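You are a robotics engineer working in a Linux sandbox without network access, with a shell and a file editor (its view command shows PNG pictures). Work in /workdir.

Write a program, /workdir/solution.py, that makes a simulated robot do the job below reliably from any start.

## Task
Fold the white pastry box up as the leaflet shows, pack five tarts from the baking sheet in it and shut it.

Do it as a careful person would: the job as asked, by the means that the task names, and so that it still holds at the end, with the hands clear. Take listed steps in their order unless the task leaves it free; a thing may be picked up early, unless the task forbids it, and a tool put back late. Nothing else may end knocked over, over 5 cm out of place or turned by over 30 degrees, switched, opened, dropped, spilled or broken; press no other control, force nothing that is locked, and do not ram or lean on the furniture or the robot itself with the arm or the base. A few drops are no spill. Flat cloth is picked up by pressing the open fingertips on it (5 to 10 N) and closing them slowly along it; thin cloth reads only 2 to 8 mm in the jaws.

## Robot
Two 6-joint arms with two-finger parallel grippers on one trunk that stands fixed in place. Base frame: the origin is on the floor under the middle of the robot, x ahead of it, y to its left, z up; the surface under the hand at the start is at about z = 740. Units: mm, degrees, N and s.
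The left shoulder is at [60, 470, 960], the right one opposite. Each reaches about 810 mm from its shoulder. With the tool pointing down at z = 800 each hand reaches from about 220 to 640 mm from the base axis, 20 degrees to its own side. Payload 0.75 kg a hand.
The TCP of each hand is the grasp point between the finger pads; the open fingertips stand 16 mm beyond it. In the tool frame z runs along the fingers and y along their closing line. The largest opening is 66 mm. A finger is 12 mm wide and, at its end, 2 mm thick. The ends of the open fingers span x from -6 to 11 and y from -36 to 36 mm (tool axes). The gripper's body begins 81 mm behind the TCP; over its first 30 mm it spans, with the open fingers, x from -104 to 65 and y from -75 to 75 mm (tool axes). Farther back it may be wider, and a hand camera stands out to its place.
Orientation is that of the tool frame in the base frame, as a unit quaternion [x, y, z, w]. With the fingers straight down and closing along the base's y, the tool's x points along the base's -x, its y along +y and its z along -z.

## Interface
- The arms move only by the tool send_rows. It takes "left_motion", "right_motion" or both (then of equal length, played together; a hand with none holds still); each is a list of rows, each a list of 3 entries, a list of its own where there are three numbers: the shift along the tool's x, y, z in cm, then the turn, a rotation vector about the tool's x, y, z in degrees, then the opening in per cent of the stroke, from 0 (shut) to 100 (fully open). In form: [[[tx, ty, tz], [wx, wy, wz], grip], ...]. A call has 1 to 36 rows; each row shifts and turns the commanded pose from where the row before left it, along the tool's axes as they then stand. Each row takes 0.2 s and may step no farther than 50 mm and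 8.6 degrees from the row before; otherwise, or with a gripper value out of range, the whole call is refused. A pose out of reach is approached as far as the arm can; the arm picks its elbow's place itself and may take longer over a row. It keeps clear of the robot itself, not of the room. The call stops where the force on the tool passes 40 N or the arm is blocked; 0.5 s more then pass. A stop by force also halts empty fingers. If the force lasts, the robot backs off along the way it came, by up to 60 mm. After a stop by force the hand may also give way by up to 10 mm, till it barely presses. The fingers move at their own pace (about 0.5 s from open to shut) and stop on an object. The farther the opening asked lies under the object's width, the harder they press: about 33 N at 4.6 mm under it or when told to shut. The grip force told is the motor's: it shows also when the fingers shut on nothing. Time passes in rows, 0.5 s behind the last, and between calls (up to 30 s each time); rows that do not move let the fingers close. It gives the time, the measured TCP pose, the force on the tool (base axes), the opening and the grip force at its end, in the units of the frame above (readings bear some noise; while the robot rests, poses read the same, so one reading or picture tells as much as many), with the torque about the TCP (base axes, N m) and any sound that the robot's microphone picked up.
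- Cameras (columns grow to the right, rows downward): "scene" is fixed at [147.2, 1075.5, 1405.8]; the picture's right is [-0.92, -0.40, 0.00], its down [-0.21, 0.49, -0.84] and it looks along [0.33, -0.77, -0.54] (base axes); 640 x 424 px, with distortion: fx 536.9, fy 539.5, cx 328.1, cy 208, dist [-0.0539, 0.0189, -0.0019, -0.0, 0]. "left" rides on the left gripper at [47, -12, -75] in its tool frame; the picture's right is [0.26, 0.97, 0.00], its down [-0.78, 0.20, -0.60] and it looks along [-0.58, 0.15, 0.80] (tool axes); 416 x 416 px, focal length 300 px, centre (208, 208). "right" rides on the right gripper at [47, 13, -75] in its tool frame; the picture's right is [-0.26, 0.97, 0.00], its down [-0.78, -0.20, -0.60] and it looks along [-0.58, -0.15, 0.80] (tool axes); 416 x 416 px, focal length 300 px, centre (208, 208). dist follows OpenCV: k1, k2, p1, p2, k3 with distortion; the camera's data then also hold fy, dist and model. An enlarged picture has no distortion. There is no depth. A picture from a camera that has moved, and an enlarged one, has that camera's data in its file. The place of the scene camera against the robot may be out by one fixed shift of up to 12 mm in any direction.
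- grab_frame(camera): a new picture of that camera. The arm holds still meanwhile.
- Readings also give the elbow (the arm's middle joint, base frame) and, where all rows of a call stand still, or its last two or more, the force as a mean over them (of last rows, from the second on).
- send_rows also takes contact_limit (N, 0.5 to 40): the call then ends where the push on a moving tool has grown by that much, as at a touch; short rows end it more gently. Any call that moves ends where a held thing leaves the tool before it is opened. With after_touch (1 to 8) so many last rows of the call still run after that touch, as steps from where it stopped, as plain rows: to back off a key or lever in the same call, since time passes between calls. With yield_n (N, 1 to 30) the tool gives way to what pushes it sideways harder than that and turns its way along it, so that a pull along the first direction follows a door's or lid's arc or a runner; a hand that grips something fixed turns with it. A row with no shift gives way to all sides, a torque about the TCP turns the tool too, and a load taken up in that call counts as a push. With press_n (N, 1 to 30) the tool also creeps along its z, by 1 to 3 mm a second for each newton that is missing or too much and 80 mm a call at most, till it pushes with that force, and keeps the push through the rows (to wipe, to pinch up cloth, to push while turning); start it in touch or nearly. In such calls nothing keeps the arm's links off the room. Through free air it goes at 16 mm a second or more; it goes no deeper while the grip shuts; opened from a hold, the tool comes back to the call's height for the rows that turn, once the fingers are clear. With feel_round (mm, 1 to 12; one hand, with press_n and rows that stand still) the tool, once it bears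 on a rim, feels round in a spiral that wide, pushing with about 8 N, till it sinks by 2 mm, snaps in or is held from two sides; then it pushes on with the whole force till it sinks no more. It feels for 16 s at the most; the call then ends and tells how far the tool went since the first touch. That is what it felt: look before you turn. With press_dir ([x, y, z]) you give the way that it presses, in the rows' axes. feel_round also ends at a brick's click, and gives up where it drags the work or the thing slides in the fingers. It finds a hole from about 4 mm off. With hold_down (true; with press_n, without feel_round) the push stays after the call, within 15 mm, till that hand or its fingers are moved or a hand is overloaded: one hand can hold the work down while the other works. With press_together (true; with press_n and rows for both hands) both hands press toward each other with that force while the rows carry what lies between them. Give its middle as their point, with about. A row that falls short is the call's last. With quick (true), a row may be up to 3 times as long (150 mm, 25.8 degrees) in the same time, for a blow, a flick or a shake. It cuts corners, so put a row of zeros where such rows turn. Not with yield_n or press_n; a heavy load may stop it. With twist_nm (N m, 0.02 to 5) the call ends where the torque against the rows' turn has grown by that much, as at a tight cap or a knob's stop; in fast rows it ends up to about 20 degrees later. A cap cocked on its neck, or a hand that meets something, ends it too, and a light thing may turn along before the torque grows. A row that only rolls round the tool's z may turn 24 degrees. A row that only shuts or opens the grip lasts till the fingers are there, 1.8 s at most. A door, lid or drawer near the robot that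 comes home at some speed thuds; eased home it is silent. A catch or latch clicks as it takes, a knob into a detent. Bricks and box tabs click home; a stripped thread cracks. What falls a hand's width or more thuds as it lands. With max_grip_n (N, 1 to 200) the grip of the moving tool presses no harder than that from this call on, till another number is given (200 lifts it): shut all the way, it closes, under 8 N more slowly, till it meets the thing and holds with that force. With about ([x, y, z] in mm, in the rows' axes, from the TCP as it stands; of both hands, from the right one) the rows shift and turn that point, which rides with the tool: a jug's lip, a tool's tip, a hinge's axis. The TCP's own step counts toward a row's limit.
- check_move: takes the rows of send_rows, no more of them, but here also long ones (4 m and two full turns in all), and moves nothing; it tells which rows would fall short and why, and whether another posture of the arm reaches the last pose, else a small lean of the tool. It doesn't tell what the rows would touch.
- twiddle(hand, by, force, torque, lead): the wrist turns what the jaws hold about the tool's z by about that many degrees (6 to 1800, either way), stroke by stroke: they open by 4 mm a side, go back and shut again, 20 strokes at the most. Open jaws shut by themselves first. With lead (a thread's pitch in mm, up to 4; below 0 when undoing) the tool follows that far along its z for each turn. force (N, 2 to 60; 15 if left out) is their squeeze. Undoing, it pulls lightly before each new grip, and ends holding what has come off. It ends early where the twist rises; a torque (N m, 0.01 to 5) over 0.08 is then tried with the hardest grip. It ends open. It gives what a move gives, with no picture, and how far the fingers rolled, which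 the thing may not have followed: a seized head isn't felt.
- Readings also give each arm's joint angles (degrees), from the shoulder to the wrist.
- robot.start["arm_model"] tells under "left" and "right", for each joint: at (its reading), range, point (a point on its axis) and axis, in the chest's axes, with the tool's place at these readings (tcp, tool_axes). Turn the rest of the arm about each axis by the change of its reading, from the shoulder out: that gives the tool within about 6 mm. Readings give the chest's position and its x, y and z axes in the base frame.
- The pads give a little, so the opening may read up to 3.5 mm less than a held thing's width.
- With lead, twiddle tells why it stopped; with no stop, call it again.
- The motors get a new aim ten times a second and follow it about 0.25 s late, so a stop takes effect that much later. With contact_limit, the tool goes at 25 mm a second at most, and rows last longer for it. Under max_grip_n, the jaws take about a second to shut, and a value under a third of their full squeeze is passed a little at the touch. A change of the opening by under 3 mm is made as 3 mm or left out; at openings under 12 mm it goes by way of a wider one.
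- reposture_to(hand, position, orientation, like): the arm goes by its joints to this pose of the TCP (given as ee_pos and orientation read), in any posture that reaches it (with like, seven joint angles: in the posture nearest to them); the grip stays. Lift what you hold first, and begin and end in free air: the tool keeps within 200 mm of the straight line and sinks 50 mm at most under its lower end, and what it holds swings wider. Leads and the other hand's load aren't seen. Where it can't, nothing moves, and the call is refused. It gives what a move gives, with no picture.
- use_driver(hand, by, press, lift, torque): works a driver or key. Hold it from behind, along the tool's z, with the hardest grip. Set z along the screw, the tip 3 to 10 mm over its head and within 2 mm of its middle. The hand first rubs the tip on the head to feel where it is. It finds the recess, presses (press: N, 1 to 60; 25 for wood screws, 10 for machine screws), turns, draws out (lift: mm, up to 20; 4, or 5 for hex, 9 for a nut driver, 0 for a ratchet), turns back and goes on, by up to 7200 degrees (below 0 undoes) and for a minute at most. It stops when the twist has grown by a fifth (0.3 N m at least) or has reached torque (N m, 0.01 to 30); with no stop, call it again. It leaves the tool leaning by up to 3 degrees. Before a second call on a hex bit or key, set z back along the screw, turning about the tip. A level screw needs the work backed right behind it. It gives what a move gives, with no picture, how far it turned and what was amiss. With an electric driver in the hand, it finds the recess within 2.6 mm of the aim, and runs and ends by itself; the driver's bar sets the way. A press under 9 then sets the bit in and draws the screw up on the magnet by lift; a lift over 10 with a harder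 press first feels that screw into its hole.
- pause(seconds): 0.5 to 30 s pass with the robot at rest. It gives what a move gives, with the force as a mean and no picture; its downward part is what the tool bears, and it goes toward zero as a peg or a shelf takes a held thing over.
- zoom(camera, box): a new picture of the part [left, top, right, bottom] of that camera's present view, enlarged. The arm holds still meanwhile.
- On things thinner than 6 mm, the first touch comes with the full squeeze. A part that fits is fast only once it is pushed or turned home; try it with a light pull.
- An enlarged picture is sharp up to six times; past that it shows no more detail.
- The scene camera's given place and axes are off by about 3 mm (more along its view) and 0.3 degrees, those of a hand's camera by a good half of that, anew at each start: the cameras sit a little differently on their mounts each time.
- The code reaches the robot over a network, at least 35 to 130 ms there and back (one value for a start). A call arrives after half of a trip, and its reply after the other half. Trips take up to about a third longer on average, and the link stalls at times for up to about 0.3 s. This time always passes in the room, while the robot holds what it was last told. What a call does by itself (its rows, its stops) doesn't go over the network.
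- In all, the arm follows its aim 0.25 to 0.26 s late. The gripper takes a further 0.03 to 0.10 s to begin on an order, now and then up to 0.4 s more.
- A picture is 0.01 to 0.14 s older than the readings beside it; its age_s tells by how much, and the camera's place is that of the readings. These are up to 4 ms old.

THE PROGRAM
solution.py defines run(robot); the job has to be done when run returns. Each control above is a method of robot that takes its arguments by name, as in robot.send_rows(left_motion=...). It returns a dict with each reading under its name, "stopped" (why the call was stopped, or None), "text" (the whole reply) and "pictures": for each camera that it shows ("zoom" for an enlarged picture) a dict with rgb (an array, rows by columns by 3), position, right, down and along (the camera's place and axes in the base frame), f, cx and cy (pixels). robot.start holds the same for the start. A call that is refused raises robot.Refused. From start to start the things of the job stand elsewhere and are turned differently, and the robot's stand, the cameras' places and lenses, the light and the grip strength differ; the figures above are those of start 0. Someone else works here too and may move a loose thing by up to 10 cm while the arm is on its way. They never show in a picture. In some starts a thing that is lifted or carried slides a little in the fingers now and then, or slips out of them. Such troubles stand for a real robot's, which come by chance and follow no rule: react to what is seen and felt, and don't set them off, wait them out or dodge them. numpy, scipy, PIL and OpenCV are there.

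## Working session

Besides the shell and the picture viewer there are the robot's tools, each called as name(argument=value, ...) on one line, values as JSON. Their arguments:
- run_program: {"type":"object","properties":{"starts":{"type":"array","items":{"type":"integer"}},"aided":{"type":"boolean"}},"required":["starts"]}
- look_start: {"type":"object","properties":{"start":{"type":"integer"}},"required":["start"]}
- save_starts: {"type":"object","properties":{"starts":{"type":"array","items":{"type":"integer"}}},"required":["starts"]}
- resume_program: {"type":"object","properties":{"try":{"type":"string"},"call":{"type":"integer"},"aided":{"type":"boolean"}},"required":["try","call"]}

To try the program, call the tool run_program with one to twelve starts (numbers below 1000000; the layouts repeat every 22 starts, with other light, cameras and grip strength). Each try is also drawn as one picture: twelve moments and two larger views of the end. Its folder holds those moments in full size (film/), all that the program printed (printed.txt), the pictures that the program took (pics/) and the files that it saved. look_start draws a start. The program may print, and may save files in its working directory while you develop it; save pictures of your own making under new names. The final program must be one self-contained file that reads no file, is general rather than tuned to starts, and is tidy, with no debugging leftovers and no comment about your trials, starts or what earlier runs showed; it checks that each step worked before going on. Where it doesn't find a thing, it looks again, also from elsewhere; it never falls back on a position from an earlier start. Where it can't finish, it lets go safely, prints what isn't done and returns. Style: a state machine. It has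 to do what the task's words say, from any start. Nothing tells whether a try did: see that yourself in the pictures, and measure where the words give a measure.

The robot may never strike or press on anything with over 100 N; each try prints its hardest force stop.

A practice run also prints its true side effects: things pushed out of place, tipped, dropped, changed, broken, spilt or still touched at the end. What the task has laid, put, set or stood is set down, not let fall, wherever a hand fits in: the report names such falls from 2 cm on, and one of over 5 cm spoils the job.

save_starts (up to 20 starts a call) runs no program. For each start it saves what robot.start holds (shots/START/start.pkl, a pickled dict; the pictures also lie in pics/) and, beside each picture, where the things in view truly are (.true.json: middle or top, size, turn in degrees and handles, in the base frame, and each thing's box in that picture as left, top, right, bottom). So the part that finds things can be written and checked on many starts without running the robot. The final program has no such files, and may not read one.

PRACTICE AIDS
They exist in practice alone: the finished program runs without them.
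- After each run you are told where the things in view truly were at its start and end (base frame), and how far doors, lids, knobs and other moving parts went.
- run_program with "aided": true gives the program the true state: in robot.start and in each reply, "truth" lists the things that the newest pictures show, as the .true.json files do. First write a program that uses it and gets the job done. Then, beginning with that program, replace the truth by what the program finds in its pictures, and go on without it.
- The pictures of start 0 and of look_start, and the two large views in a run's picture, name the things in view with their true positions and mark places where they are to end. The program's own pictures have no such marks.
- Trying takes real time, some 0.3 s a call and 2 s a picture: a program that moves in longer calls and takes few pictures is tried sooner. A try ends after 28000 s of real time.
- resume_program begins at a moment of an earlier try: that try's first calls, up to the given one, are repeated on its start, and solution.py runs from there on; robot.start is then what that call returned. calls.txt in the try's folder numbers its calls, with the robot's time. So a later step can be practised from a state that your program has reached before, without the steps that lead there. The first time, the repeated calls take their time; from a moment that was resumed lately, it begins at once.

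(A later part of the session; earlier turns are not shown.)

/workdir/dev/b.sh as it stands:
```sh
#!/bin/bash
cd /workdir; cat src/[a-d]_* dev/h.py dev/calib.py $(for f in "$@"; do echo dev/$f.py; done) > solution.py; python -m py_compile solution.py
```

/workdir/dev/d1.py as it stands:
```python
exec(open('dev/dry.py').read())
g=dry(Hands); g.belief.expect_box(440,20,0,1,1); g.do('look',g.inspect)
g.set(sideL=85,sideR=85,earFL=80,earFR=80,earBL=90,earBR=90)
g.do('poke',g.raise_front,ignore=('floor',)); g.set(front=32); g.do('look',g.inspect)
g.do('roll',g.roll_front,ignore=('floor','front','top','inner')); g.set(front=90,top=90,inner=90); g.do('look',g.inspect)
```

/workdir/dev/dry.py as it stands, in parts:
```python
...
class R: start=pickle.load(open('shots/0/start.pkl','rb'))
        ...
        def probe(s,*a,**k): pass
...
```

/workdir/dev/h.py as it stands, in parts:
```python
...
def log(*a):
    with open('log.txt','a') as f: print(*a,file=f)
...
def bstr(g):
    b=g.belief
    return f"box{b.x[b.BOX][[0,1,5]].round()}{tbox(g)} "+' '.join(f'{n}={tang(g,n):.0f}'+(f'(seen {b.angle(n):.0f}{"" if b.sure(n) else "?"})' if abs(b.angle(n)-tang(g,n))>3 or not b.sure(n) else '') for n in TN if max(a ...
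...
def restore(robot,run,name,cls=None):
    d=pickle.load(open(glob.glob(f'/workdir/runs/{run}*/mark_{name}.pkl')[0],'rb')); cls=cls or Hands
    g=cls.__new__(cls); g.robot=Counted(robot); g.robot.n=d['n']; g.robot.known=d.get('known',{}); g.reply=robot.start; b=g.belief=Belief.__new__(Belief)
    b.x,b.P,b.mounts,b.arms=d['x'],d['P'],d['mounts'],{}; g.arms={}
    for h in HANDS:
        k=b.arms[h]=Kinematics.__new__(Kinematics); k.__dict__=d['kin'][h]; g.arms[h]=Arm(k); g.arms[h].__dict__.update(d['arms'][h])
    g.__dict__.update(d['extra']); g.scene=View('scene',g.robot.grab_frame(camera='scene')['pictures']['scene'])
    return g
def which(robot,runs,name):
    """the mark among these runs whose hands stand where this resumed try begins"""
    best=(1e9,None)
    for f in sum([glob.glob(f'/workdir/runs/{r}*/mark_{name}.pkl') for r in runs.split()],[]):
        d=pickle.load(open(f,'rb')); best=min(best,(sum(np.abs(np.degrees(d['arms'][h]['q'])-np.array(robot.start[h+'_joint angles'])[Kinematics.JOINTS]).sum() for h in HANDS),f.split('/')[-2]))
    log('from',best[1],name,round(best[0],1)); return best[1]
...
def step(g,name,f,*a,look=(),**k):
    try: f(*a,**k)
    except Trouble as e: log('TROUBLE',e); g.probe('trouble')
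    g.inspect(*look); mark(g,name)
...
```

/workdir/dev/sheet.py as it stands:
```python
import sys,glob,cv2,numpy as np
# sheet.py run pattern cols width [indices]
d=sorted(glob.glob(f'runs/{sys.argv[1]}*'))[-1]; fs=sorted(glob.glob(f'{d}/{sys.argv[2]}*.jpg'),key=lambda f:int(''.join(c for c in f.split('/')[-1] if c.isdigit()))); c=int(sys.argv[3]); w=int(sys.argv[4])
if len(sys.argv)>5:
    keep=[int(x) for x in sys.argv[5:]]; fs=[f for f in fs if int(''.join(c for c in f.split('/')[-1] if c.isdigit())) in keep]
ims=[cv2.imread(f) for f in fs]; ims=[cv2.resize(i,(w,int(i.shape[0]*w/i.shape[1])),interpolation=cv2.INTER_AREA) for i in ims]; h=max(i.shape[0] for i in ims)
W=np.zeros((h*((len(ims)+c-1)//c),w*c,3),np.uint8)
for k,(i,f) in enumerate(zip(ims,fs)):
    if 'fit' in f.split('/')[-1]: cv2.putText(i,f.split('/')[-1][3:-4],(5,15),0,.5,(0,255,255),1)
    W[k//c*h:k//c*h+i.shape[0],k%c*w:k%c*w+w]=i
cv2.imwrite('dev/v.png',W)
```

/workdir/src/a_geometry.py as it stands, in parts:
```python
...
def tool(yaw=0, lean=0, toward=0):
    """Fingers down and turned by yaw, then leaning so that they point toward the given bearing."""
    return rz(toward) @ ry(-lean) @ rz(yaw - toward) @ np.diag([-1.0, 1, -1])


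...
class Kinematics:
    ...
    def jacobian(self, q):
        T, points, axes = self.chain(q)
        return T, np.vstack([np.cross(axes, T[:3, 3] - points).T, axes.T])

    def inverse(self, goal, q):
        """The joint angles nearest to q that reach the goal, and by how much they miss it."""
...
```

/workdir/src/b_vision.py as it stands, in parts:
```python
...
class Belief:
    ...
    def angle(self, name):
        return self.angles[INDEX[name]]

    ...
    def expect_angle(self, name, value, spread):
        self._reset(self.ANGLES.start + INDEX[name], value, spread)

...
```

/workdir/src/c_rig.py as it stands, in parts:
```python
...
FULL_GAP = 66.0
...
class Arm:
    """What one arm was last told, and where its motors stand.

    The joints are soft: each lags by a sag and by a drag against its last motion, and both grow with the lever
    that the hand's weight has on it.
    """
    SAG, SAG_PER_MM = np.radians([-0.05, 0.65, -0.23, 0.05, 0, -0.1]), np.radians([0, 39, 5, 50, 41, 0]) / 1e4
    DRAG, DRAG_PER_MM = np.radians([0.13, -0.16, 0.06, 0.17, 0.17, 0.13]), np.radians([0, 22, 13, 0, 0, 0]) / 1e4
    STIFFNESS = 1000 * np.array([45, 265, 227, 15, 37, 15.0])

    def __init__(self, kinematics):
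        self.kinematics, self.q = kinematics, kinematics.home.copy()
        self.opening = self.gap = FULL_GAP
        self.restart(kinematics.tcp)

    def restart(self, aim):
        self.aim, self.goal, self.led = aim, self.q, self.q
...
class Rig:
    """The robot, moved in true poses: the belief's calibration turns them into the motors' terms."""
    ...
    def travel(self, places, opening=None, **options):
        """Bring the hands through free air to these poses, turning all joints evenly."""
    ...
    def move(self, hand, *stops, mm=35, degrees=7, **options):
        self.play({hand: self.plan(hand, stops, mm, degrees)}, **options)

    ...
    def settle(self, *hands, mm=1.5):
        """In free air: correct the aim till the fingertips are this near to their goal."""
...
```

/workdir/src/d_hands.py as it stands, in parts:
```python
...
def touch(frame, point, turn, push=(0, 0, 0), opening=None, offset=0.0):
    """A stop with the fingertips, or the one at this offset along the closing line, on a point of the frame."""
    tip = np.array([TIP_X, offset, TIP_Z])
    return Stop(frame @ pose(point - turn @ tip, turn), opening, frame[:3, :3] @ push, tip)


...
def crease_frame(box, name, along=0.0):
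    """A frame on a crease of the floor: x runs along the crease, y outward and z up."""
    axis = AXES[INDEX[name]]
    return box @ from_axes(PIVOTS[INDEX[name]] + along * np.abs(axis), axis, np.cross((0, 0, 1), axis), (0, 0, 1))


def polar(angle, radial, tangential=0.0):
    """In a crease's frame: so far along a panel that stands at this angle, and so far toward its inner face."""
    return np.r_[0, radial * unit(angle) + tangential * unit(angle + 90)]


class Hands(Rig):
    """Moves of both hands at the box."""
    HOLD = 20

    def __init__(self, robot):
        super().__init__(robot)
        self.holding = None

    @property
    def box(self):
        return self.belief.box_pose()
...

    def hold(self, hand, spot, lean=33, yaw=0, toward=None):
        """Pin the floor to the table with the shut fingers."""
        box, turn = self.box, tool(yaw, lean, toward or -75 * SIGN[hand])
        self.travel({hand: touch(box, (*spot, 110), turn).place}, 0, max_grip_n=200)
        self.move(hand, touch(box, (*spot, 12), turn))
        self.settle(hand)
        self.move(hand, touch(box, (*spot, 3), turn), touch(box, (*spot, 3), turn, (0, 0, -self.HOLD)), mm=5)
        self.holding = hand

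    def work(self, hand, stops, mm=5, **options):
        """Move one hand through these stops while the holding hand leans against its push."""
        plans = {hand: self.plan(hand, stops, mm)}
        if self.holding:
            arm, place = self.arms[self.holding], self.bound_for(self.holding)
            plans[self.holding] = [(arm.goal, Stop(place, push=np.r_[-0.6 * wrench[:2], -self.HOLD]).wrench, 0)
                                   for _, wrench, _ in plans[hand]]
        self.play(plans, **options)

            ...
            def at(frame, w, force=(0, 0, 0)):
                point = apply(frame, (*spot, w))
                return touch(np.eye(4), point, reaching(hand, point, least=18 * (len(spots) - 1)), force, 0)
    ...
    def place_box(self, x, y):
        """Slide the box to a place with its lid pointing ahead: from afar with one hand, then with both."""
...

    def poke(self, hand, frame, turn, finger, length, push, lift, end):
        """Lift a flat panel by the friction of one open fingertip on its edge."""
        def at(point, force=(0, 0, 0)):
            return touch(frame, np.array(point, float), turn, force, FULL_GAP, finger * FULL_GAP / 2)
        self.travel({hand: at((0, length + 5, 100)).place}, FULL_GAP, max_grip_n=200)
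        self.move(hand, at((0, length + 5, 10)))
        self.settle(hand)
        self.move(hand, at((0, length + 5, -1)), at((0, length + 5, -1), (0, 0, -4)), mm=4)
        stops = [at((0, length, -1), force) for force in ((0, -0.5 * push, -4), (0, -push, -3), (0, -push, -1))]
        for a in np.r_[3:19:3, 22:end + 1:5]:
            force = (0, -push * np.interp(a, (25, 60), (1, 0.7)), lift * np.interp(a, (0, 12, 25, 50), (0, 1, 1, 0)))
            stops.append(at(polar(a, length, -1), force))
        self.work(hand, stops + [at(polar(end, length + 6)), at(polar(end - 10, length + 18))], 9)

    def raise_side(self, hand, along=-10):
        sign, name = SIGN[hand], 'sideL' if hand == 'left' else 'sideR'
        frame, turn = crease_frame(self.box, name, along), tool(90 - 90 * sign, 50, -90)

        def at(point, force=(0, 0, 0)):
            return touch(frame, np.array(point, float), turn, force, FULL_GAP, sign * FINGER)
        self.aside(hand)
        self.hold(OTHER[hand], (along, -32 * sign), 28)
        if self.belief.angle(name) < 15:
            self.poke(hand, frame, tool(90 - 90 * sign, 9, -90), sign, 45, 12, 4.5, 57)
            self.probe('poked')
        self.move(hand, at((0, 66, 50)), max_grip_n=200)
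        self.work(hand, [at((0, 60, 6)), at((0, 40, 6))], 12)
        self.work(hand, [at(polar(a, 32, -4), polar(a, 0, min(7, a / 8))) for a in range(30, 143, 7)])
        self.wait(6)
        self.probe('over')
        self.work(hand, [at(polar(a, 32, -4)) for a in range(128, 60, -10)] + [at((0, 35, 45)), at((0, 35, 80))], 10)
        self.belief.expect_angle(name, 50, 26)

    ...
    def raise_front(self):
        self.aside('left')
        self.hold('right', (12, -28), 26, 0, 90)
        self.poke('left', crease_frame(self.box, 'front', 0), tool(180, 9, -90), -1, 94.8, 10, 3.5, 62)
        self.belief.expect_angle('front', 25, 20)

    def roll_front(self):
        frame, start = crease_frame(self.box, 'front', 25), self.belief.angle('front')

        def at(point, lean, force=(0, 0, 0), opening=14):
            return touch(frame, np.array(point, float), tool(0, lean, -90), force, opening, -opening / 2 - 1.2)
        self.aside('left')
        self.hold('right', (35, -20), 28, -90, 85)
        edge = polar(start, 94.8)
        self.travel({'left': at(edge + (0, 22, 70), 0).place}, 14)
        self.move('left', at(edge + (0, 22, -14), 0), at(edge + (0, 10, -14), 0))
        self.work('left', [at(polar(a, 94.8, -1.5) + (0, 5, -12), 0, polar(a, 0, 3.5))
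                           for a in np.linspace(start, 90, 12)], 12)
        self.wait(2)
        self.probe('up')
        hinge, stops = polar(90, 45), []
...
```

View /workdir/dev/leaf.png

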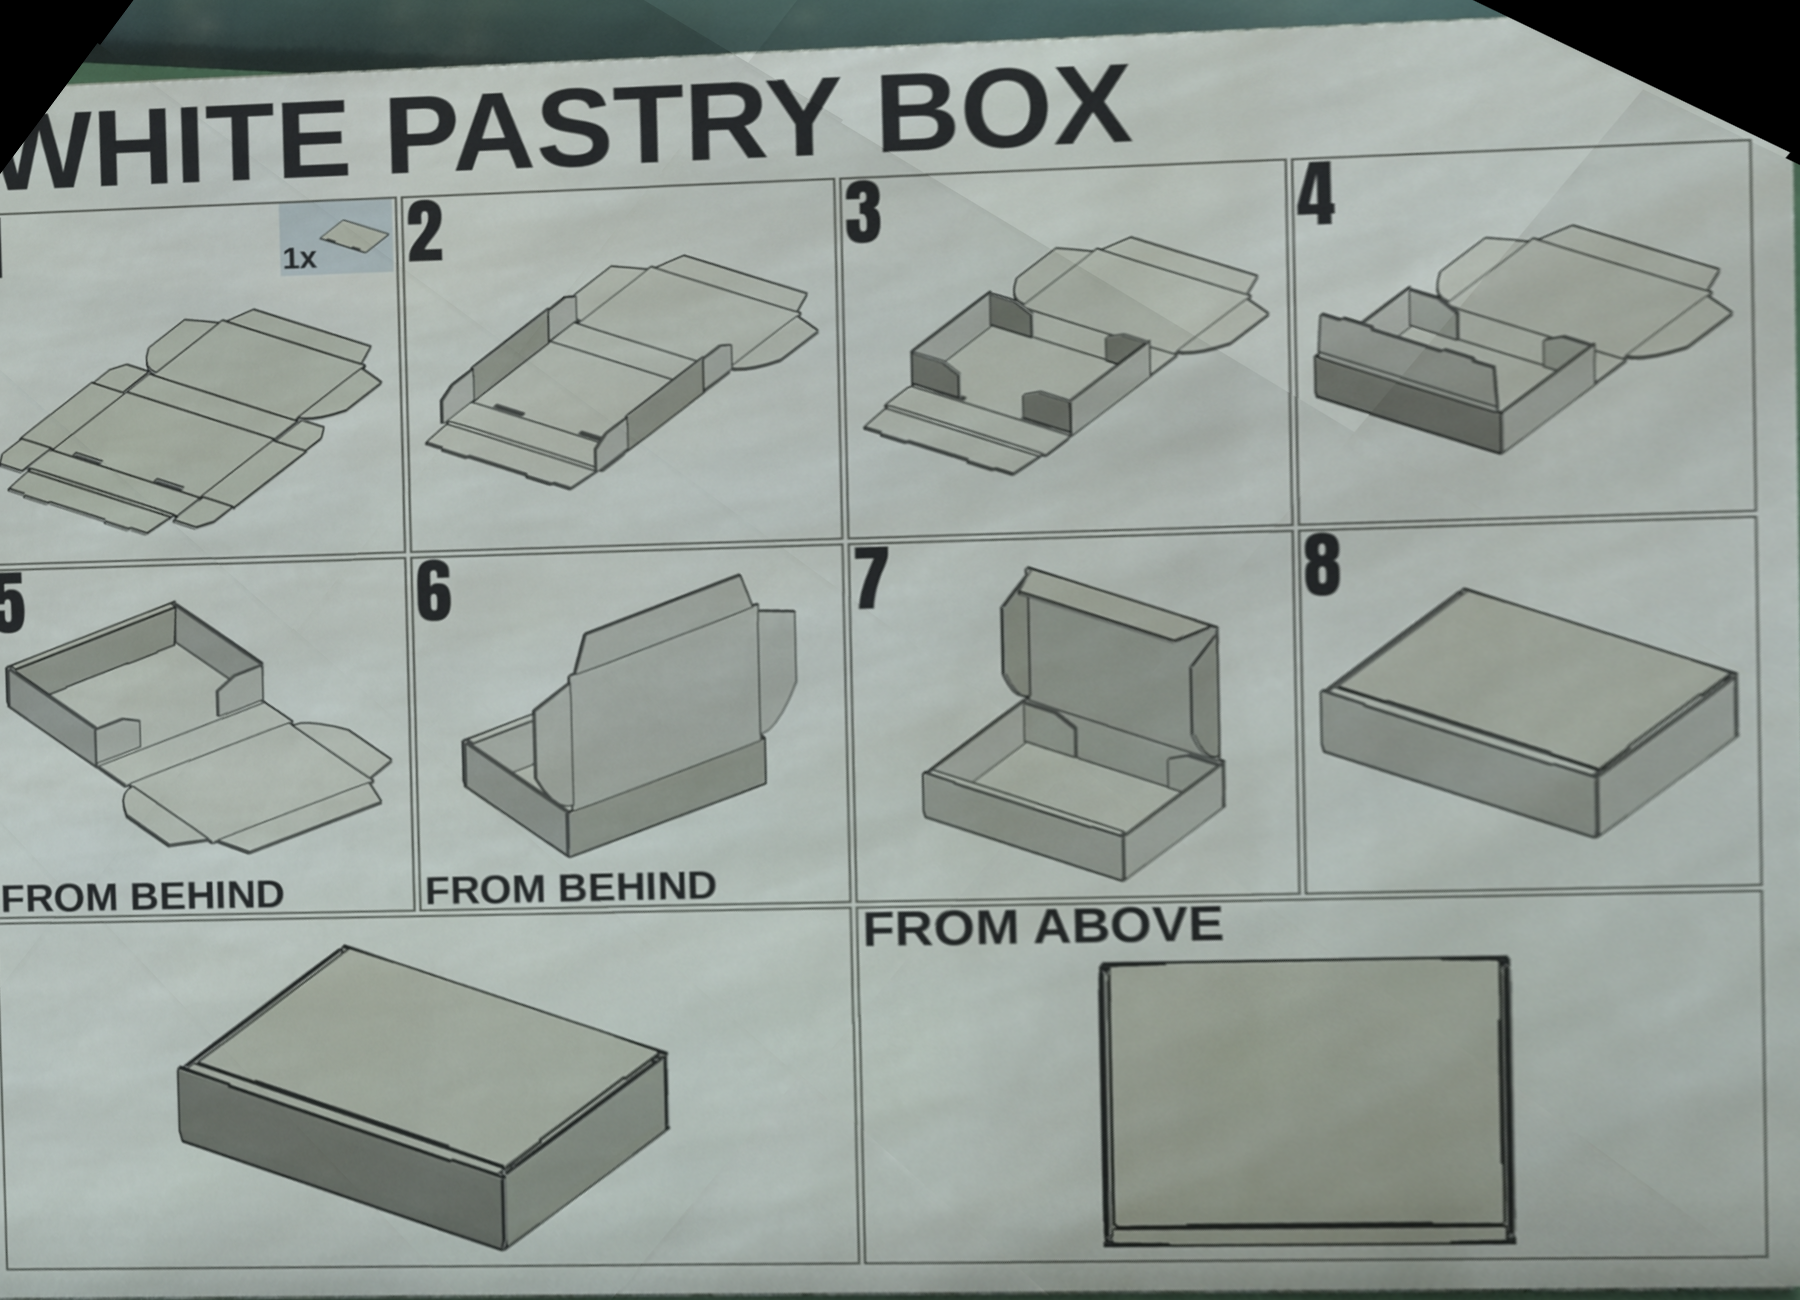

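```bash
cd /workdir; sed -i 's/    HOLD = 20/    HOLD = 15/; s/np.r_\[-0.6 \* wrench\[:2\], -self.HOLD\]/np.r_[-0.45 * wrench[:2], -self.HOLD]/' src/d_hands.py
cat >> dev/h.py <<'EOF'
_read=Rig.read
def read(g,reply):
    _read(g,reply)
    with open('tele.pkl','ab') as f:
        for h,a in g.arms.items(): pickle.dump(dict(n=G[0].n,h=h,q=a.q,goal=a.goal,aim=a.kinematics.inverse(a.aim,a.q)[0],w=a.wrench,F=np.r_[reply[h+'_wrist_force'],reply[h+'_ft_torque']],J=a.kinematics.jacobian(a.q)[1],stopped=reply['stopped']),f)
Rig.read=read
EOF
cat > dev/e22.py <<'EOF'
@guarded
def run(robot):
    g=restore(robot,which(robot,'038','ears1'),'ears1')
    g.place_box(440,20); log(bstr(g))
    step(g,'poked',g.raise_front,look=[(-40,0,0)])
    if g.belief.angle('front')>15: step(g,'rolled',g.roll_front)
EOF
dev/b.sh e22
```

```text
(no output)
```

resume_program(try="038_start15", call=166, aided=true)

```text
start 15: the program ran to its end; ended at 312 s after 29 calls; force stops 1, the hardest at 40 N; side effects: tart sheet was pushed out of place; picture: runs/041_start15/film.png
truly, at the start (base frame, mm): white pastry box middle [338.0, 277.0, 741.0], turned -87.0 degrees; tart middle [497.0, -5.0, 753.0], turned 136.0 degrees; white pastry box inside top [339.0, 277.0, 743.0], turned -87.0 degrees; tart middle [357.0, -37.0, 753.0], turned -104.0 degrees; tart middle [387.0, -121.0, 753.0], turned -64.0 degrees; tart middle [412.0, 21.0, 753.0], turned 176.0 degrees; tart middle [442.0, -63.0, 753.0], turned -144.0 degrees; baking sheet middle [413.0, -35.0, 744.0], turned 136.0 degrees; white pastry box right side middle [345.0, 156.0, 741.0], turned to 0.0 degrees (shut 90.0, open 0.0); white pastry box back wall middle [434.0, 283.0, 741.0], turned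 to -0.0 degrees (shut 90.0, open 0.0); white pastry box front wall middle [241.0, 272.0, 741.0], turned to -0.0 degrees (shut 90.0, open 0.0); white pastry box right back ear middle [441.0, 162.0, 741.0], turned to 0.0 degrees (shut 90.0, open 0.0); white pastry box right front ear middle [246.0, 150.0, 741.0], turned to -0.0 degrees (shut 90.0, open 0.0); white pastry box wall top middle [215.0, 270.0, 741.0], turned to -0.0 degrees (shut 90.0, open 0.0); white pastry box inner wall middle [190.0, 269.0, 741.0], turned to 0.0 degrees (shut 90.0, open 0.0); white pastry box left side middle [330.0, 399.0, 741.0], turned to 0.0 degrees (shut 90.0, open 0.0)
truly, at the end (base frame, mm): white pastry box middle [437.0, 11.0, 741.0], turned -93.0 degrees; tart middle [480.0, -332.0, 753.0], turned 137.0 degrees; white pastry box inside top [439.0, 11.0, 743.0], turned -93.0 degrees; tart middle [340.0, -365.0, 753.0], turned -103.0 degrees; tart middle [372.0, -449.0, 753.0], turned -63.0 degrees; tart middle [394.0, -307.0, 753.0], turned 177.0 degrees; tart middle [426.0, -391.0, 753.0], turned -143.0 degrees; white pastry box right side middle [432.0, -90.0, 764.0], turned to 84.2 degrees (shut 90.0, open 0.0); white pastry box right front ear middle [355.0, -59.0, 767.0], turned to 73.7 degrees (shut 90.0, open 0.0); white pastry box inner wall middle [289.0, 18.0, 742.0], turned to -0.1 degrees (shut 90.0, open 0.0); white pastry box left front ear middle [362.0, 90.0, 768.0], turned to 74.0 degrees (shut 90.0, open 0.0); white pastry box right back ear middle [511.0, -69.0, 766.0], turned to 74.1 degrees (shut 90.0, open 0.0); white pastry box wall top middle [315.0, 17.0, 742.0], turned to 0.1 degrees (shut 90.0, open 0.0); white pastry box front wall middle [340.0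, 16.0, 742.0], turned to 0.6 degrees (shut 90.0, open 0.0); white pastry box left side middle [442.0, 114.0, 764.0], turned to 80.8 degrees (shut 90.0, open 0.0); white pastry box back wall middle [534.0, 7.0, 741.0], turned to -0.0 degrees (shut 90.0, open 0.0)
truly, parts that move: white pastry box right side turns from 90 (shut) to 0 (open) degrees: 0 at the start, 0 to 84.2 on the way, 84.2 at the end; white pastry box back wall turns from 90 (shut) to 0 (open) degrees: -0 at the start, -0.2 to 0.1 on the way, -0 at the end; white pastry box front wall turns from 90 (shut) to 0 (open) degrees: -0 at the start, -0 to 0.6 on the way, 0.6 at the end; white pastry box right back ear turns from 90 (shut) to 0 (open) degrees: 0 at the start, 0 to 74.1 on the way, 74.1 at the end; white pastry box right front ear turns from 90 (shut) to 0 (open) degrees: -0 at the start, -0 to 73.7 on the way, 73.7 at the end; white pastry box wall top turns from 90 (shut) to 0 (open) degrees: -0 at the start, -0 to 0.1 on the way, 0.1 at the end; white pastry box inner wall turns from 90 (shut) to 0 (open) degrees: 0 at the start, -0.1 to 0 on the way, -0.1 at the end; white pastry box left side turns from 90 (shut) to 0 (open) degrees: 0 at the start, 0 to 80.8 on the way, 80.8 at the end
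```

```bash
cd /workdir; cat runs/041*/log.txt
```

```text
from 038_start15 ears1 0.6
box[431.  17.   1.][427,18,1] sideL=81 sideR=84 earFL=74 earFR=74 earBL=73 earBR=74
   >> 188 ['stopped in row 5 (right hand): the force on the tool passed its limit at 40 N (the readings are from after the stop); the commanded pose is now the measured one']
TROUBLE a move was stopped: stopped in row 5 (right hand): the force on the tool passed its limit at 40 N (the readings are from after the stop); the commanded pose is now the measured one
  2 trouble [437,11,-3] sideL=81 sideR=84 earFL=74 earFR=74 earBL=74 earBR=74 l:lag[0. 0. 0.] F[ 2. -6.  0.] g66 r:lag[0. 0. 0.] F[-3. -2.  1.] g0
MARK poked call 195 t=312 box[441.  10.  -3.][437,11,-3] sideL=81 sideR=84 earFL=74 earFR=74 earBL=74 earBR=74
```

```bash
cd /workdir; cat > dev/tele.py <<'EOF'
import pickle,sys,glob,numpy as np
np.set_printoptions(precision=1,suppress=True,linewidth=220)
def load(r):
    f=open(sorted(glob.glob(f'runs/{r}*/tele.pkl'))[-1],'rb'); o=[]
    while True:
        try: o.append(pickle.load(f))
        except EOFError: return o
if __name__=='__main__':
  for d in load(sys.argv[1]):
    if int(sys.argv[2])<=d['n']<=int(sys.argv[3]) and d['h'][0] in sys.argv[4]: print(d['n'],d['h'][0],'q',np.degrees(d['q']).round(),'aim-q',np.degrees(d['aim']-d['q']),'goal-q',np.degrees(d['goal']-d['q']),'w',d['w'][:3],'F',d['F'][:3],'tau',d['J'].T@(d['F']*[1,1,1,1000,1000,1000])/1000)
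EOF
python dev/tele.py 041 180 189 r; tail -22 runs/041*/calls.txt | cut -c1-200
```

```text
180 r q [43. 52. 69. 28. 46. 30.] aim-q [ 0.  -0.2 -0.5  0.  -0.2 -0. ] goal-q [-0.   0.2 -0.5 -0.3  0.   0.2] w [0. 0. 0.] F [ 0.7 -0.4  2.8] tau [-0.3 -1.5 -0.7 -0.   0.1 -0.1]
181 r q [43. 52. 68. 28. 47. 30.] aim-q [-0.  -0.5 -0.8 -0.4 -0.2  0.2] goal-q [-0.  -0.2  0.4 -0.2 -0.   0.1] w [0. 0. 0.] F [-10.8  -9.6   2.7] tau [ 1.1  1.   3.7 -0.2  2.4  0.1]
182 r q [43. 52. 68. 27. 46. 31.] aim-q [-0.1 -1.7 -0.2  0.1 -0.1  0.1] goal-q [-0.  -0.2 -0.1  0.4  0.1 -0.2] w [0. 0. 0.] F [ 9.2  7.9 -4. ] tau [-1.1  0.2 -2.5  0.2 -1.9  0.1]
183 r q [43. 51. 68. 28. 46. 31.] aim-q [-0.1 -2.1 -0.6  0.2  0.1 -0. ] goal-q [-0.   0.6 -0.2 -0.1  0.2 -0.1] w [0. 0. 0.] F [11.1  9.4 -5.4] tau [-1.3  0.7 -2.8 -0.  -2.3 -0.1]
184 r q [44. 53. 68. 26. 46. 30.] aim-q [-0.6  1.6  0.8 -1.6  0.9 -0.8] goal-q [-0.5  0.2 -0.3  2.1 -0.1 -0.7] w [  0.   0. -15.] F [ 1.8  3.8 18.2] tau [  0.4 -11.6  -7.1   1.6  -1.4   0.2]
185 r q [44. 53. 68. 26. 46. 30.] aim-q [-0.7  1.6  0.8 -1.4  0.8 -0.8] goal-q [-0.6  0.2 -0.3  2.3 -0.1 -0.7] w [  0.   0. -15.] F [ 2.4  5.1 17.2] tau [  0.6 -11.3  -7.3   1.7  -1.7   0.2]
186 r q [44. 53. 68. 26. 46. 30.] aim-q [-0.7  1.6  0.8 -1.4  0.9 -0.7] goal-q [-0.6  0.2 -0.3  2.3 -0.1 -0.6] w [  0.   0. -15.] F [ 2.   4.2 17.8] tau [  0.4 -11.6  -7.3   1.6  -1.7   0.2]
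187 r q [44. 53. 68. 26. 46. 30.] aim-q [-0.7  1.6  0.8 -1.4  0.9 -0.7] goal-q [-0.6  0.2 -0.3  2.3 -0.1 -0.6] w [  0.   0. -15.] F [ 1.5  5.3 17.2] tau [  1.1 -11.3  -7.2   1.8  -1.6   0.2]
188 r q [43. 53. 68. 26. 46. 30.] aim-q [-0.3  1.7  1.1 -1.6  0.4 -0.4] goal-q [-0.2  0.3  0.   2.  -0.6 -0.3] w [ -0.  -0. -15.] F [-2.6 -1.6  0.6] tau [ 0.5  0.   0.6 -0.1  0.3 -0.1]
174 288.2 s send_rows
175 288.2 s grab_frame
176 288.3 s grab_frame
177 288.4 s zoom
178 291.1 s send_rows
179 294.5 s send_rows
180 295.7 s send_rows
181 296.4 s send_rows
182 297.2 s send_rows
183 297.9 s send_rows
184 299.9 s send_rows
185 302.3 s send_rows
186 303.4 s send_rows
187 305.0 s send_rows
188 306.4 s send_rows
189 306.5 s zoom
190 306.6 s grab_frame
191 308.3 s send_rows
192 311.8 s send_rows
193 311.8 s grab_frame
194 311.9 s grab_frame
195 311.9 s zoom
```

View /workdir/runs/041_start15/snap002.jpg

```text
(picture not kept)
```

```bash
cd /workdir; python - <<'EOF'
s=open('src/d_hands.py').read()
s=s.replace("    HOLD = 15\n\n","\n")
s=s.replace("def hold(self, hand, spot, lean=33, yaw=0, toward=None):","def hold(self, hand, spot, press, lean=33, yaw=0, toward=None):")
s=s.replace("(0, 0, -self.HOLD)), mm=5)","(0, 0, -press)), mm=5)")
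s=s.replace("np.r_[-0.45 * wrench[:2], -self.HOLD]","np.r_[-0.6 * wrench[:2], arm.wrench[2]]")
s=s.replace("(along, -32 * sign), 28)","(along, -32 * sign), 18, 28)")
s=s.replace("self.hold('right', (12, -28), 26, 0, 90)","self.hold('right', (12, -28), 11, 26, 0, 90)")
s=s.replace("-1, 94.8, 10, 3.5, 62)","-1, 94.8, 5.5, 3, 62)")
s=s.replace("self.hold('right', (35, -20), 28, -90, 85)","self.hold('right', (35, -20), 11, 28, -90, 85)")
open('src/d_hands.py','w').write(s)
EOF
cat > dev/e22.py <<'EOF'
@guarded
def run(robot):
    g=restore(robot,which(robot,'038','ears1'),'ears1')
    g.place_box(440,20); log(bstr(g))
    step(g,'poked',g.raise_front,look=[(-40,0,0)])
    if g.belief.angle('front')>15: step(g,'rolled',g.roll_front)
EOF
dev/b.sh e22
```

```text
(no output)
```

resume_program(try="038_start15", call=166, aided=true)

```text
start 15: the program ran to its end; ended at 315 s after 26 calls; force stops 0; side effects: tart sheet was pushed out of place; picture: runs/042_start15/film.png
truly, at the start (base frame, mm): white pastry box middle [338.0, 277.0, 741.0], turned -87.0 degrees; tart middle [497.0, -5.0, 753.0], turned 136.0 degrees; white pastry box inside top [339.0, 277.0, 743.0], turned -87.0 degrees; tart middle [357.0, -37.0, 753.0], turned -104.0 degrees; tart middle [387.0, -121.0, 753.0], turned -64.0 degrees; tart middle [412.0, 21.0, 753.0], turned 176.0 degrees; tart middle [442.0, -63.0, 753.0], turned -144.0 degrees; baking sheet middle [413.0, -35.0, 744.0], turned 136.0 degrees; white pastry box right side middle [345.0, 156.0, 741.0], turned to 0.0 degrees (shut 90.0, open 0.0); white pastry box back wall middle [434.0, 283.0, 741.0], turned to -0.0 degrees (shut 90.0, open 0.0); white pastry box front wall middle [241.0, 272.0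, 741.0], turned to -0.0 degrees (shut 90.0, open 0.0); white pastry box right back ear middle [441.0, 162.0, 741.0], turned to 0.0 degrees (shut 90.0, open 0.0); white pastry box right front ear middle [246.0, 150.0, 741.0], turned to -0.0 degrees (shut 90.0, open 0.0); white pastry box wall top middle [215.0, 270.0, 741.0], turned to -0.0 degrees (shut 90.0, open 0.0); white pastry box inner wall middle [190.0, 269.0, 741.0], turned to 0.0 degrees (shut 90.0, open 0.0); white pastry box left side middle [330.0, 399.0, 741.0], turned to 0.0 degrees (shut 90.0, open 0.0)
truly, at the end (base frame, mm): white pastry box middle [426.0, 11.0, 741.0], turned -90.0 degrees; tart middle [480.0, -332.0, 753.0], turned 137.0 degrees; white pastry box inside top [427.0, 11.0, 743.0], turned -90.0 degrees; tart middle [340.0, -365.0, 753.0], turned -103.0 degrees; tart middle [372.0, -449.0, 753.0], turned -63.0 degrees; tart middle [394.0, -307.0, 753.0], turned 177.0 degrees; tart middle [426.0, -391.0, 753.0], turned -143.0 degrees; white pastry box right side middle [426.0, -90.0, 764.0], turned to 84.2 degrees (shut 90.0, open 0.0); white pastry box right front ear middle [347.0, -63.0, 767.0], turned to 73.6 degrees (shut 90.0, open 0.0); white pastry box left front ear middle [347.0, 86.0, 768.0], turned to 73.9 degrees (shut 90.0, open 0.0); white pastry box inner wall middle [278.0, 10.0, 743.0], turned to -1.5 degrees (shut 90.0, open 0.0); white pastry box wall top middle [303.0, 10.0, 742.0], turned to 3.1 degrees (shut 90.0, open 0.0); white pastry box right back ear middle [504.0, -65.0, 766.0], turned to 74.1 degrees (shut 90.0, open 0.0); white pastry box front wall middle [329.0, 11.0, 742.0], turned to 0.2 degrees (shut 90.0, open 0.0); white pastry box left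 side middle [425.0, 114.0, 764.0], turned to 80.8 degrees (shut 90.0, open 0.0); white pastry box back wall middle [522.0, 12.0, 742.0], turned to 0.0 degrees (shut 90.0, open 0.0)
truly, parts that move: white pastry box right side turns from 90 (shut) to 0 (open) degrees: 0 at the start, 0 to 84.2 on the way, 84.2 at the end; white pastry box back wall turns from 90 (shut) to 0 (open) degrees: -0 at the start, -0.2 to 0.1 on the way, 0 at the end; white pastry box front wall turns from 90 (shut) to 0 (open) degrees: -0 at the start, -0 to 0.4 on the way, 0.2 at the end; white pastry box right back ear turns from 90 (shut) to 0 (open) degrees: 0 at the start, 0 to 74.1 on the way, 74.1 at the end; white pastry box right front ear turns from 90 (shut) to 0 (open) degrees: -0 at the start, -0 to 73.6 on the way, 73.6 at the end; white pastry box wall top turns from 90 (shut) to 0 (open) degrees: -0 at the start, -0 to 3.1 on the way, 3.1 at the end; white pastry box inner wall turns from 90 (shut) to 0 (open) degrees: 0 at the start, -1.6 to 0 on the way, -1.5 at the end; white pastry box left side turns from 90 (shut) to 0 (open) degrees: 0 at the start, 0 to 80.8 on the way, 80.8 at the end
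```

```bash
cd /workdir; cat runs/042*/log.txt
```

```text
from 038_start15 ears1 0.6
box[430.  17.   1.][427,18,1] sideL=81 sideR=84 earFL=74 earFR=74 earBL=73 earBR=74
MARK poked call 192 t=315 box[429.  10.   0.][426,11,0] sideL=81 sideR=84 earFL=74 earFR=74 earBL=73 earBR=74 top=3(seen 0)
```

```bash
cd /workdir; python - <<'EOF'
s=open('src/d_hands.py').read()
a=s.index("        self.travel({hand: at((0, length + 5, 100)).place}"); b=s.index("    def raise_side")
s=s[:a]+'''        self.travel({hand: at((0, length + 5, 100)).place}, FULL_GAP, max_grip_n=200)
        self.move(hand, at((0, length + 5, 10)))
        self.settle(hand)
        self.move(hand, at((0, length + 5, -1)), at((0, length + 5, -1), (0, 0, -4)), mm=4)
        self.probe('down')
        self.work(hand, [at((0, length, -1), (0, -push, w)) for w in np.r_[-4:-1:0.5]])
        self.probe('pushing')
        self.work(hand, [at((0, length, -1), (0, -push, w)) for w in np.r_[-1:2:0.5]])
        self.probe('eased')
        stops = []
        for a in np.r_[np.degrees(np.r_[1:8] / length), 7:19:3, 22:end + 1:5]:
            force = (0, -push * np.interp(a, (25, 60), (1, 0.7)), np.interp(a, (0, 12, 25, 50), (1.5, lift, lift, 0)))
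            stops.append(at(polar(a, length, -1), force))
        self.work(hand, stops[:9], 9)
        self.probe('10')
        self.work(hand, stops[9:], 9)
        self.probe('end')
        self.work(hand, [at(polar(end, length + 6)), at(polar(end - 10, length + 18))], 9)

'''+s[b:]
s=s.replace("-1, 94.8, 5.5, 3, 62)","-1, 94.8, 6.5, 3, 62)")
open('src/d_hands.py','w').write(s)
EOF
cat > dev/e22.py <<'EOF'
@guarded
def run(robot):
    g=restore(robot,which(robot,'038','ears1'),'ears1')
    g.place_box(440,20); log(bstr(g))
    Hands.probe=lambda g,t: probe(g,t,pt=(-110,0,30),w=130)
    step(g,'poked',g.raise_front,look=[(-40,0,0)])
    if g.belief.angle('front')>15: step(g,'rolled',g.roll_front)
EOF
dev/b.sh e22
```

```text
(no output)
```

resume_program(try="038_start15", call=166, aided=true)

```text
start 15: the program ran to its end; ended at 320 s after 39 calls; force stops 0; side effects: tart sheet was pushed out of place; picture: runs/043_start15/film.png
truly, at the start (base frame, mm): white pastry box middle [338.0, 277.0, 741.0], turned -87.0 degrees; tart middle [497.0, -5.0, 753.0], turned 136.0 degrees; white pastry box inside top [339.0, 277.0, 743.0], turned -87.0 degrees; tart middle [357.0, -37.0, 753.0], turned -104.0 degrees; tart middle [387.0, -121.0, 753.0], turned -64.0 degrees; tart middle [412.0, 21.0, 753.0], turned 176.0 degrees; tart middle [442.0, -63.0, 753.0], turned -144.0 degrees; baking sheet middle [413.0, -35.0, 744.0], turned 136.0 degrees; white pastry box right side middle [345.0, 156.0, 741.0], turned to 0.0 degrees (shut 90.0, open 0.0); white pastry box back wall middle [434.0, 283.0, 741.0], turned to -0.0 degrees (shut 90.0, open 0.0); white pastry box front wall middle [241.0, 272.0, 741.0], turned to -0.0 degrees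 (shut 90.0, open 0.0); white pastry box right back ear middle [441.0, 162.0, 741.0], turned to 0.0 degrees (shut 90.0, open 0.0); white pastry box right front ear middle [246.0, 150.0, 741.0], turned to -0.0 degrees (shut 90.0, open 0.0); white pastry box wall top middle [215.0, 270.0, 741.0], turned to -0.0 degrees (shut 90.0, open 0.0); white pastry box inner wall middle [190.0, 269.0, 741.0], turned to 0.0 degrees (shut 90.0, open 0.0); white pastry box left side middle [330.0, 399.0, 741.0], turned to 0.0 degrees (shut 90.0, open 0.0)
truly, at the end (base frame, mm): white pastry box middle [425.0, 11.0, 742.0], turned -90.0 degrees; tart middle [480.0, -332.0, 753.0], turned 137.0 degrees; white pastry box inside top [427.0, 11.0, 743.0], turned -90.0 degrees; tart middle [340.0, -365.0, 753.0], turned -103.0 degrees; tart middle [372.0, -449.0, 753.0], turned -63.0 degrees; tart middle [394.0, -307.0, 753.0], turned 177.0 degrees; tart middle [426.0, -391.0, 753.0], turned -143.0 degrees; white pastry box right side middle [426.0, -90.0, 764.0], turned to 84.2 degrees (shut 90.0, open 0.0); white pastry box right front ear middle [347.0, -63.0, 767.0], turned to 73.7 degrees (shut 90.0, open 0.0); white pastry box left front ear middle [346.0, 86.0, 768.0], turned to 73.9 degrees (shut 90.0, open 0.0); white pastry box inner wall middle [278.0, 11.0, 746.0], turned to -1.5 degrees (shut 90.0, open 0.0); white pastry box wall top middle [303.0, 11.0, 742.0], turned to 9.5 degrees (shut 90.0, open 0.0); white pastry box right back ear middle [503.0, -65.0, 766.0], turned to 74.1 degrees (shut 90.0, open 0.0); white pastry box front wall middle [329.0, 11.0, 742.0], turned to 0.0 degrees (shut 90.0, open 0.0); white pastry box left side middle [425.0, 114.0, 764.0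], turned to 80.8 degrees (shut 90.0, open 0.0); white pastry box back wall middle [522.0, 12.0, 742.0], turned to 0.0 degrees (shut 90.0, open 0.0)
truly, parts that move: white pastry box right side turns from 90 (shut) to 0 (open) degrees: 0 at the start, 0 to 84.2 on the way, 84.2 at the end; white pastry box back wall turns from 90 (shut) to 0 (open) degrees: -0 at the start, -0.2 to 0.1 on the way, 0 at the end; white pastry box front wall turns from 90 (shut) to 0 (open) degrees: -0 at the start, -0 to 5.6 on the way, 0 at the end; white pastry box right back ear turns from 90 (shut) to 0 (open) degrees: 0 at the start, 0 to 74.1 on the way, 74.1 at the end; white pastry box right front ear turns from 90 (shut) to 0 (open) degrees: -0 at the start, -0 to 73.7 on the way, 73.7 at the end; white pastry box wall top turns from 90 (shut) to 0 (open) degrees: -0 at the start, -0 to 9.5 on the way, 9.5 at the end; white pastry box inner wall turns from 90 (shut) to 0 (open) degrees: 0 at the start, -1.6 to 7.4 on the way, -1.5 at the end; white pastry box left side turns from 90 (shut) to 0 (open) degrees: 0 at the start, 0 to 80.8 on the way, 80.8 at the end
```

```bash
cd /workdir; cat runs/043*/log.txt; python dev/sheet.py 043 snap 4 400
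```

```text
from 038_start15 ears1 0.6
box[430.  17.   1.][426,18,1] sideL=81 sideR=84 earFL=74 earFR=74 earBL=73 earBR=74
  2 down [426,17,1] sideL=81 sideR=84 earFL=74 earFR=74 earBL=74 earBR=74 l:lag[ 1.2 -1.1  1.6] F[ 2. -6. 11.] g66 r:lag[0.9 1.3 2. ] F[-1.  2. 15.] g0
  3 pushing [426,15,0] l:lag[-1.4 -0.9  0.4] F[-10.  -7.  -6.] g66 r:lag[0.8 3.6 1.8] F[13.  6. 14.] g0
  4 eased [427,15,0] l:lag[-2.  -1.1 -0.6] F[-14.   4.  -7.] g66 r:lag[0.6 4.  1.9] F[ 9.  1. 14.] g0
  5 10 [428,14,0] front=6 top=8 inner=7 l:lag[-4.2  0.3 -4.4] F[-13.   2.  -5.] g66 r:lag[-0.1  5.2  1.9] F[ 8.  2. 14.] g0
  6 end [427,14,0] front=0 inner=-2 l:lag[-31.4 -15.7  -4.1] F[-6. 11.  0.] g66 r:lag[0.8 4.9 1.8] F[ 7.  2. 14.] g0
MARK poked call 205 t=320 box[429.  10.   0.][425,11,0] sideL=81 sideR=84 earFL=74 earFR=74 earBL=74 earBR=74 front=0(seen 4) top=10(seen 0)
```

View /workdir/dev/v.png

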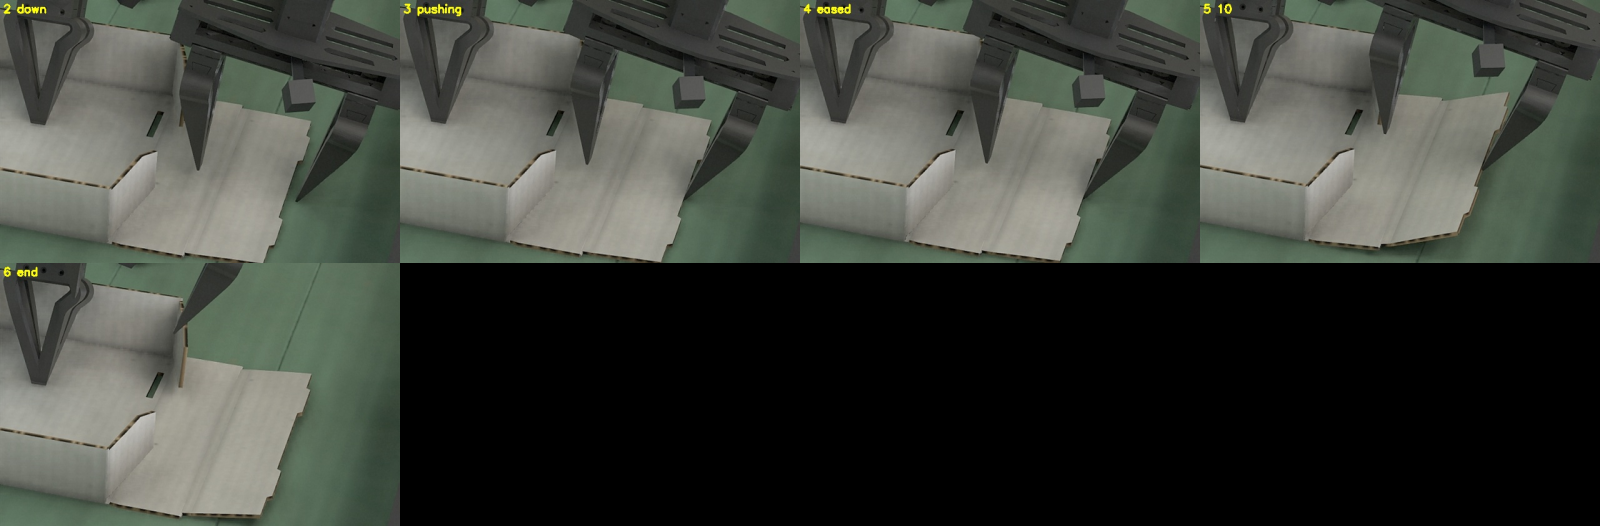

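```bash
cd /workdir; python dev/tele.py 043 183 200 l; python - <<'EOF'
import sys; sys.path.insert(0,'dev')
from tele import *
D=[d for r in ('041','042','043') for d in load(r) if not d['stopped']]
E=np.array([d['aim']-d['q'] for d in D]); T=np.array([d['J'].T@(d['F']*[1,1,1,1000,1000,1000])/1000 for d in D])
for j in range(6):
    A=np.c_[E[:,j],np.ones(len(E))]; c=np.linalg.lstsq(A,-T[:,j],rcond=None)[0]; print(j,c,'res',np.std(A@c+T[:,j]).round(2),'range',np.degrees(E[:,j]).min().round(1),np.degrees(E[:,j]).max().round(1))
EOF
```

```text
183 l q [ 69.  34.  79. -13.  64. -25.] aim-q [-0.1 -0.3 -1.2 -0.2  0.1 -0.4] goal-q [-0.2  0.1 -0.4  0.   0.3 -0.2] w [0. 0. 0.] F [-3.5 10.1  0.3] tau [-0.7  1.1  3.5  0.2  2.4 -0. ]
184 l q [ 69.  43.  82. -15.  52. -22.] aim-q [-0.1 -0.4 -0.1  0.3 -0.1 -0.5] goal-q [-0.2 -0.1 -0.1  0.5  0.1 -0.5] w [0. 0. 0.] F [ 0.5 -1.7  3.4] tau [ 0.1 -1.9 -1.4 -0.1 -0.2 -0. ]
185 l q [ 69.  44.  82. -15.  51. -23.] aim-q [ 0.   0.   0.   0.1 -0.1  0.4] goal-q [-0.1 -0.1 -0.2 -0.   0.1  0.4] w [ 0.  0. -4.] F [ 2.  -6.4 10.8] tau [ 0.5 -6.3 -4.8 -0.2 -1.  -0.1]
188 l q [ 69.  44.  81. -17.  51. -23.] aim-q [-4.5 -2.3 -1.1 -2.2 -0.6 -0.1] goal-q [-0.5 -0.  -0.2  2.1  0.1  0.2] w [ 6.5  0.1 -1.5] F [-9.8 -6.9 -5.7] tau [ 5.9  2.8  0.9  2.3 -0.5  0.1]
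191 l q [ 69.  44.  81. -17.  51. -23.] aim-q [-4.5 -2.5 -1.3 -2.  -0.7 -0.3] goal-q [-0.5  0.1 -0.2  2.4 -0.  -0. ] w [6.5 0.1 1.5] F [-14.1   4.1  -7.3] tau [5.5 5.4 5.1 2.6 1.3 0.1]
194 l q [ 69.  42.  81. -17.  53. -24.] aim-q [-4.5 -2.3 -1.2 -1.7 -0.4 -0. ] goal-q [-0.5  0.3 -0.   2.6 -0.1  0.3] w [6.5 0.1 2.8] F [-13.3   1.7  -4.7] tau [5.7 3.5 3.5 2.4 0.8 0.1]
197 l q [ 60.  40.  71. -16.  64. -31.] aim-q [-0.1 -0.2 -1.1 -0.1  0.2 -0.2] goal-q [ 2.7  0.3 -0.1  3.   0.6  0. ] w [4.5 0.1 0. ] F [-6.3 10.9  0.1] tau [-0.5  1.   3.5  0.2  2.2  0. ]
200 l q [ 65.  37.  75. -13.  64. -28.] aim-q [ 0.2 -2.1  0.2 -0.3 -0.5  0.1] goal-q [ 0.1  0.2  0.1 -0.1 -0.3  0.1] w [0. 0. 0.] F [  7.  -14.4  -2.6] tau [ 0.3 -0.1 -3.9 -0.1 -2.9  0. ]
0 [75.2 -0. ] res 0.48 range -4.5 2.4
1 [196.4   3.6] res 1.95 range -2.5 1.6
2 [267.7   2.9] res 1.3 range -1.3 0.8
3 [59.7 -0.1] res 0.22 range -2.2 0.5
4 [93.3  0.5] res 1.38 range -0.7 1.3
5 [ 7. -0.] res 0.06 range -0.8 0.6
```

```bash
cd /workdir
python - <<'EOF'
s=open('src/c_rig.py').read()
s=s.replace("[45, 265, 227, 15, 37, 15.0]","[75, 265, 240, 60, 50, 15.0]")
open('src/c_rig.py','w').write(s)
s=open('src/d_hands.py').read()
a=s.index("    def poke"); b=s.index("    def raise_side")
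s=s[:a]+'''    def poke(self, hand, frame, turn, finger, way):
        """Lift a flat panel by the friction of one open fingertip on its edge, along a way of places and forces."""
        def at(point, force=(0, 0, 0)):
            return touch(frame, np.array(point, float), turn, force, FULL_GAP, finger * FULL_GAP / 2)
        (_, length, _), (_, push, _) = way[0]
        self.travel({hand: at((0, length + 5, 100)).place}, FULL_GAP, max_grip_n=200)
        self.move(hand, at((0, length + 5, 10)))
        self.settle(hand)
        self.move(hand, at((0, length + 5, -1)), at((0, length + 5, -1), (0, 0, -4)), mm=4)
        self.work(hand, [at((0, length, -1), (0, push, w)) for w in np.r_[-4:1.6:0.5]]
                  + [at((0, length, w), (0, push, 1.5)) for w in range(4)])
        stops = [at(*step) for step in way[1:]]
        for k in range(0, len(stops), 4):
            self.work(hand, stops[k:k + 4], 9)
            self.probe(str(k))
        self.work(hand, [at(way[-1][0] + (0, 8, 0)), at(way[-1][0] + (0, 40, 10))], 9)

'''+s[b:]
a=s.index("        self.poke('left', crease_frame(self.box, 'front'"); b=s.index("        self.belief.expect_angle('front', 25, 20)")
s=s[:a]+'''        way = []
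        for a in np.r_[0:27:2.5, 29:86:4]:
            bend = np.interp(a, (0, 12, 25, 45), (0, 7, 12, 6))
            edge = polar(a, 45) + polar(a + bend, 7) + polar(a + 1.9 * bend, 42.8, -1)
            way.append((edge - (0, 0, np.interp(a, (25, 60, 85), (0, 6, 16))),
                        (0, -np.interp(a, (25, 50), (7.5, 4.5)), np.interp(a, (25, 40), (1.5, 0)))))
        self.poke('left', crease_frame(self.box, 'front', 0), tool(180, 9, -90), -1, way[:19])
'''+s[b:]
open('src/d_hands.py','w').write(s)
EOF
python dev/d1.py; dev/b.sh e22
```

```text
look [14] 
poke [88] hands=27@82b[-11 -13 143]l[-11 83 -31]r[ 25  75 -103] 
look [21] 
roll [130] hands=24@95b[ 4 -17 132]l[ 44 -63 -48]r[ 65 -26 -98] card=2@118learFL 
look [30] 
```

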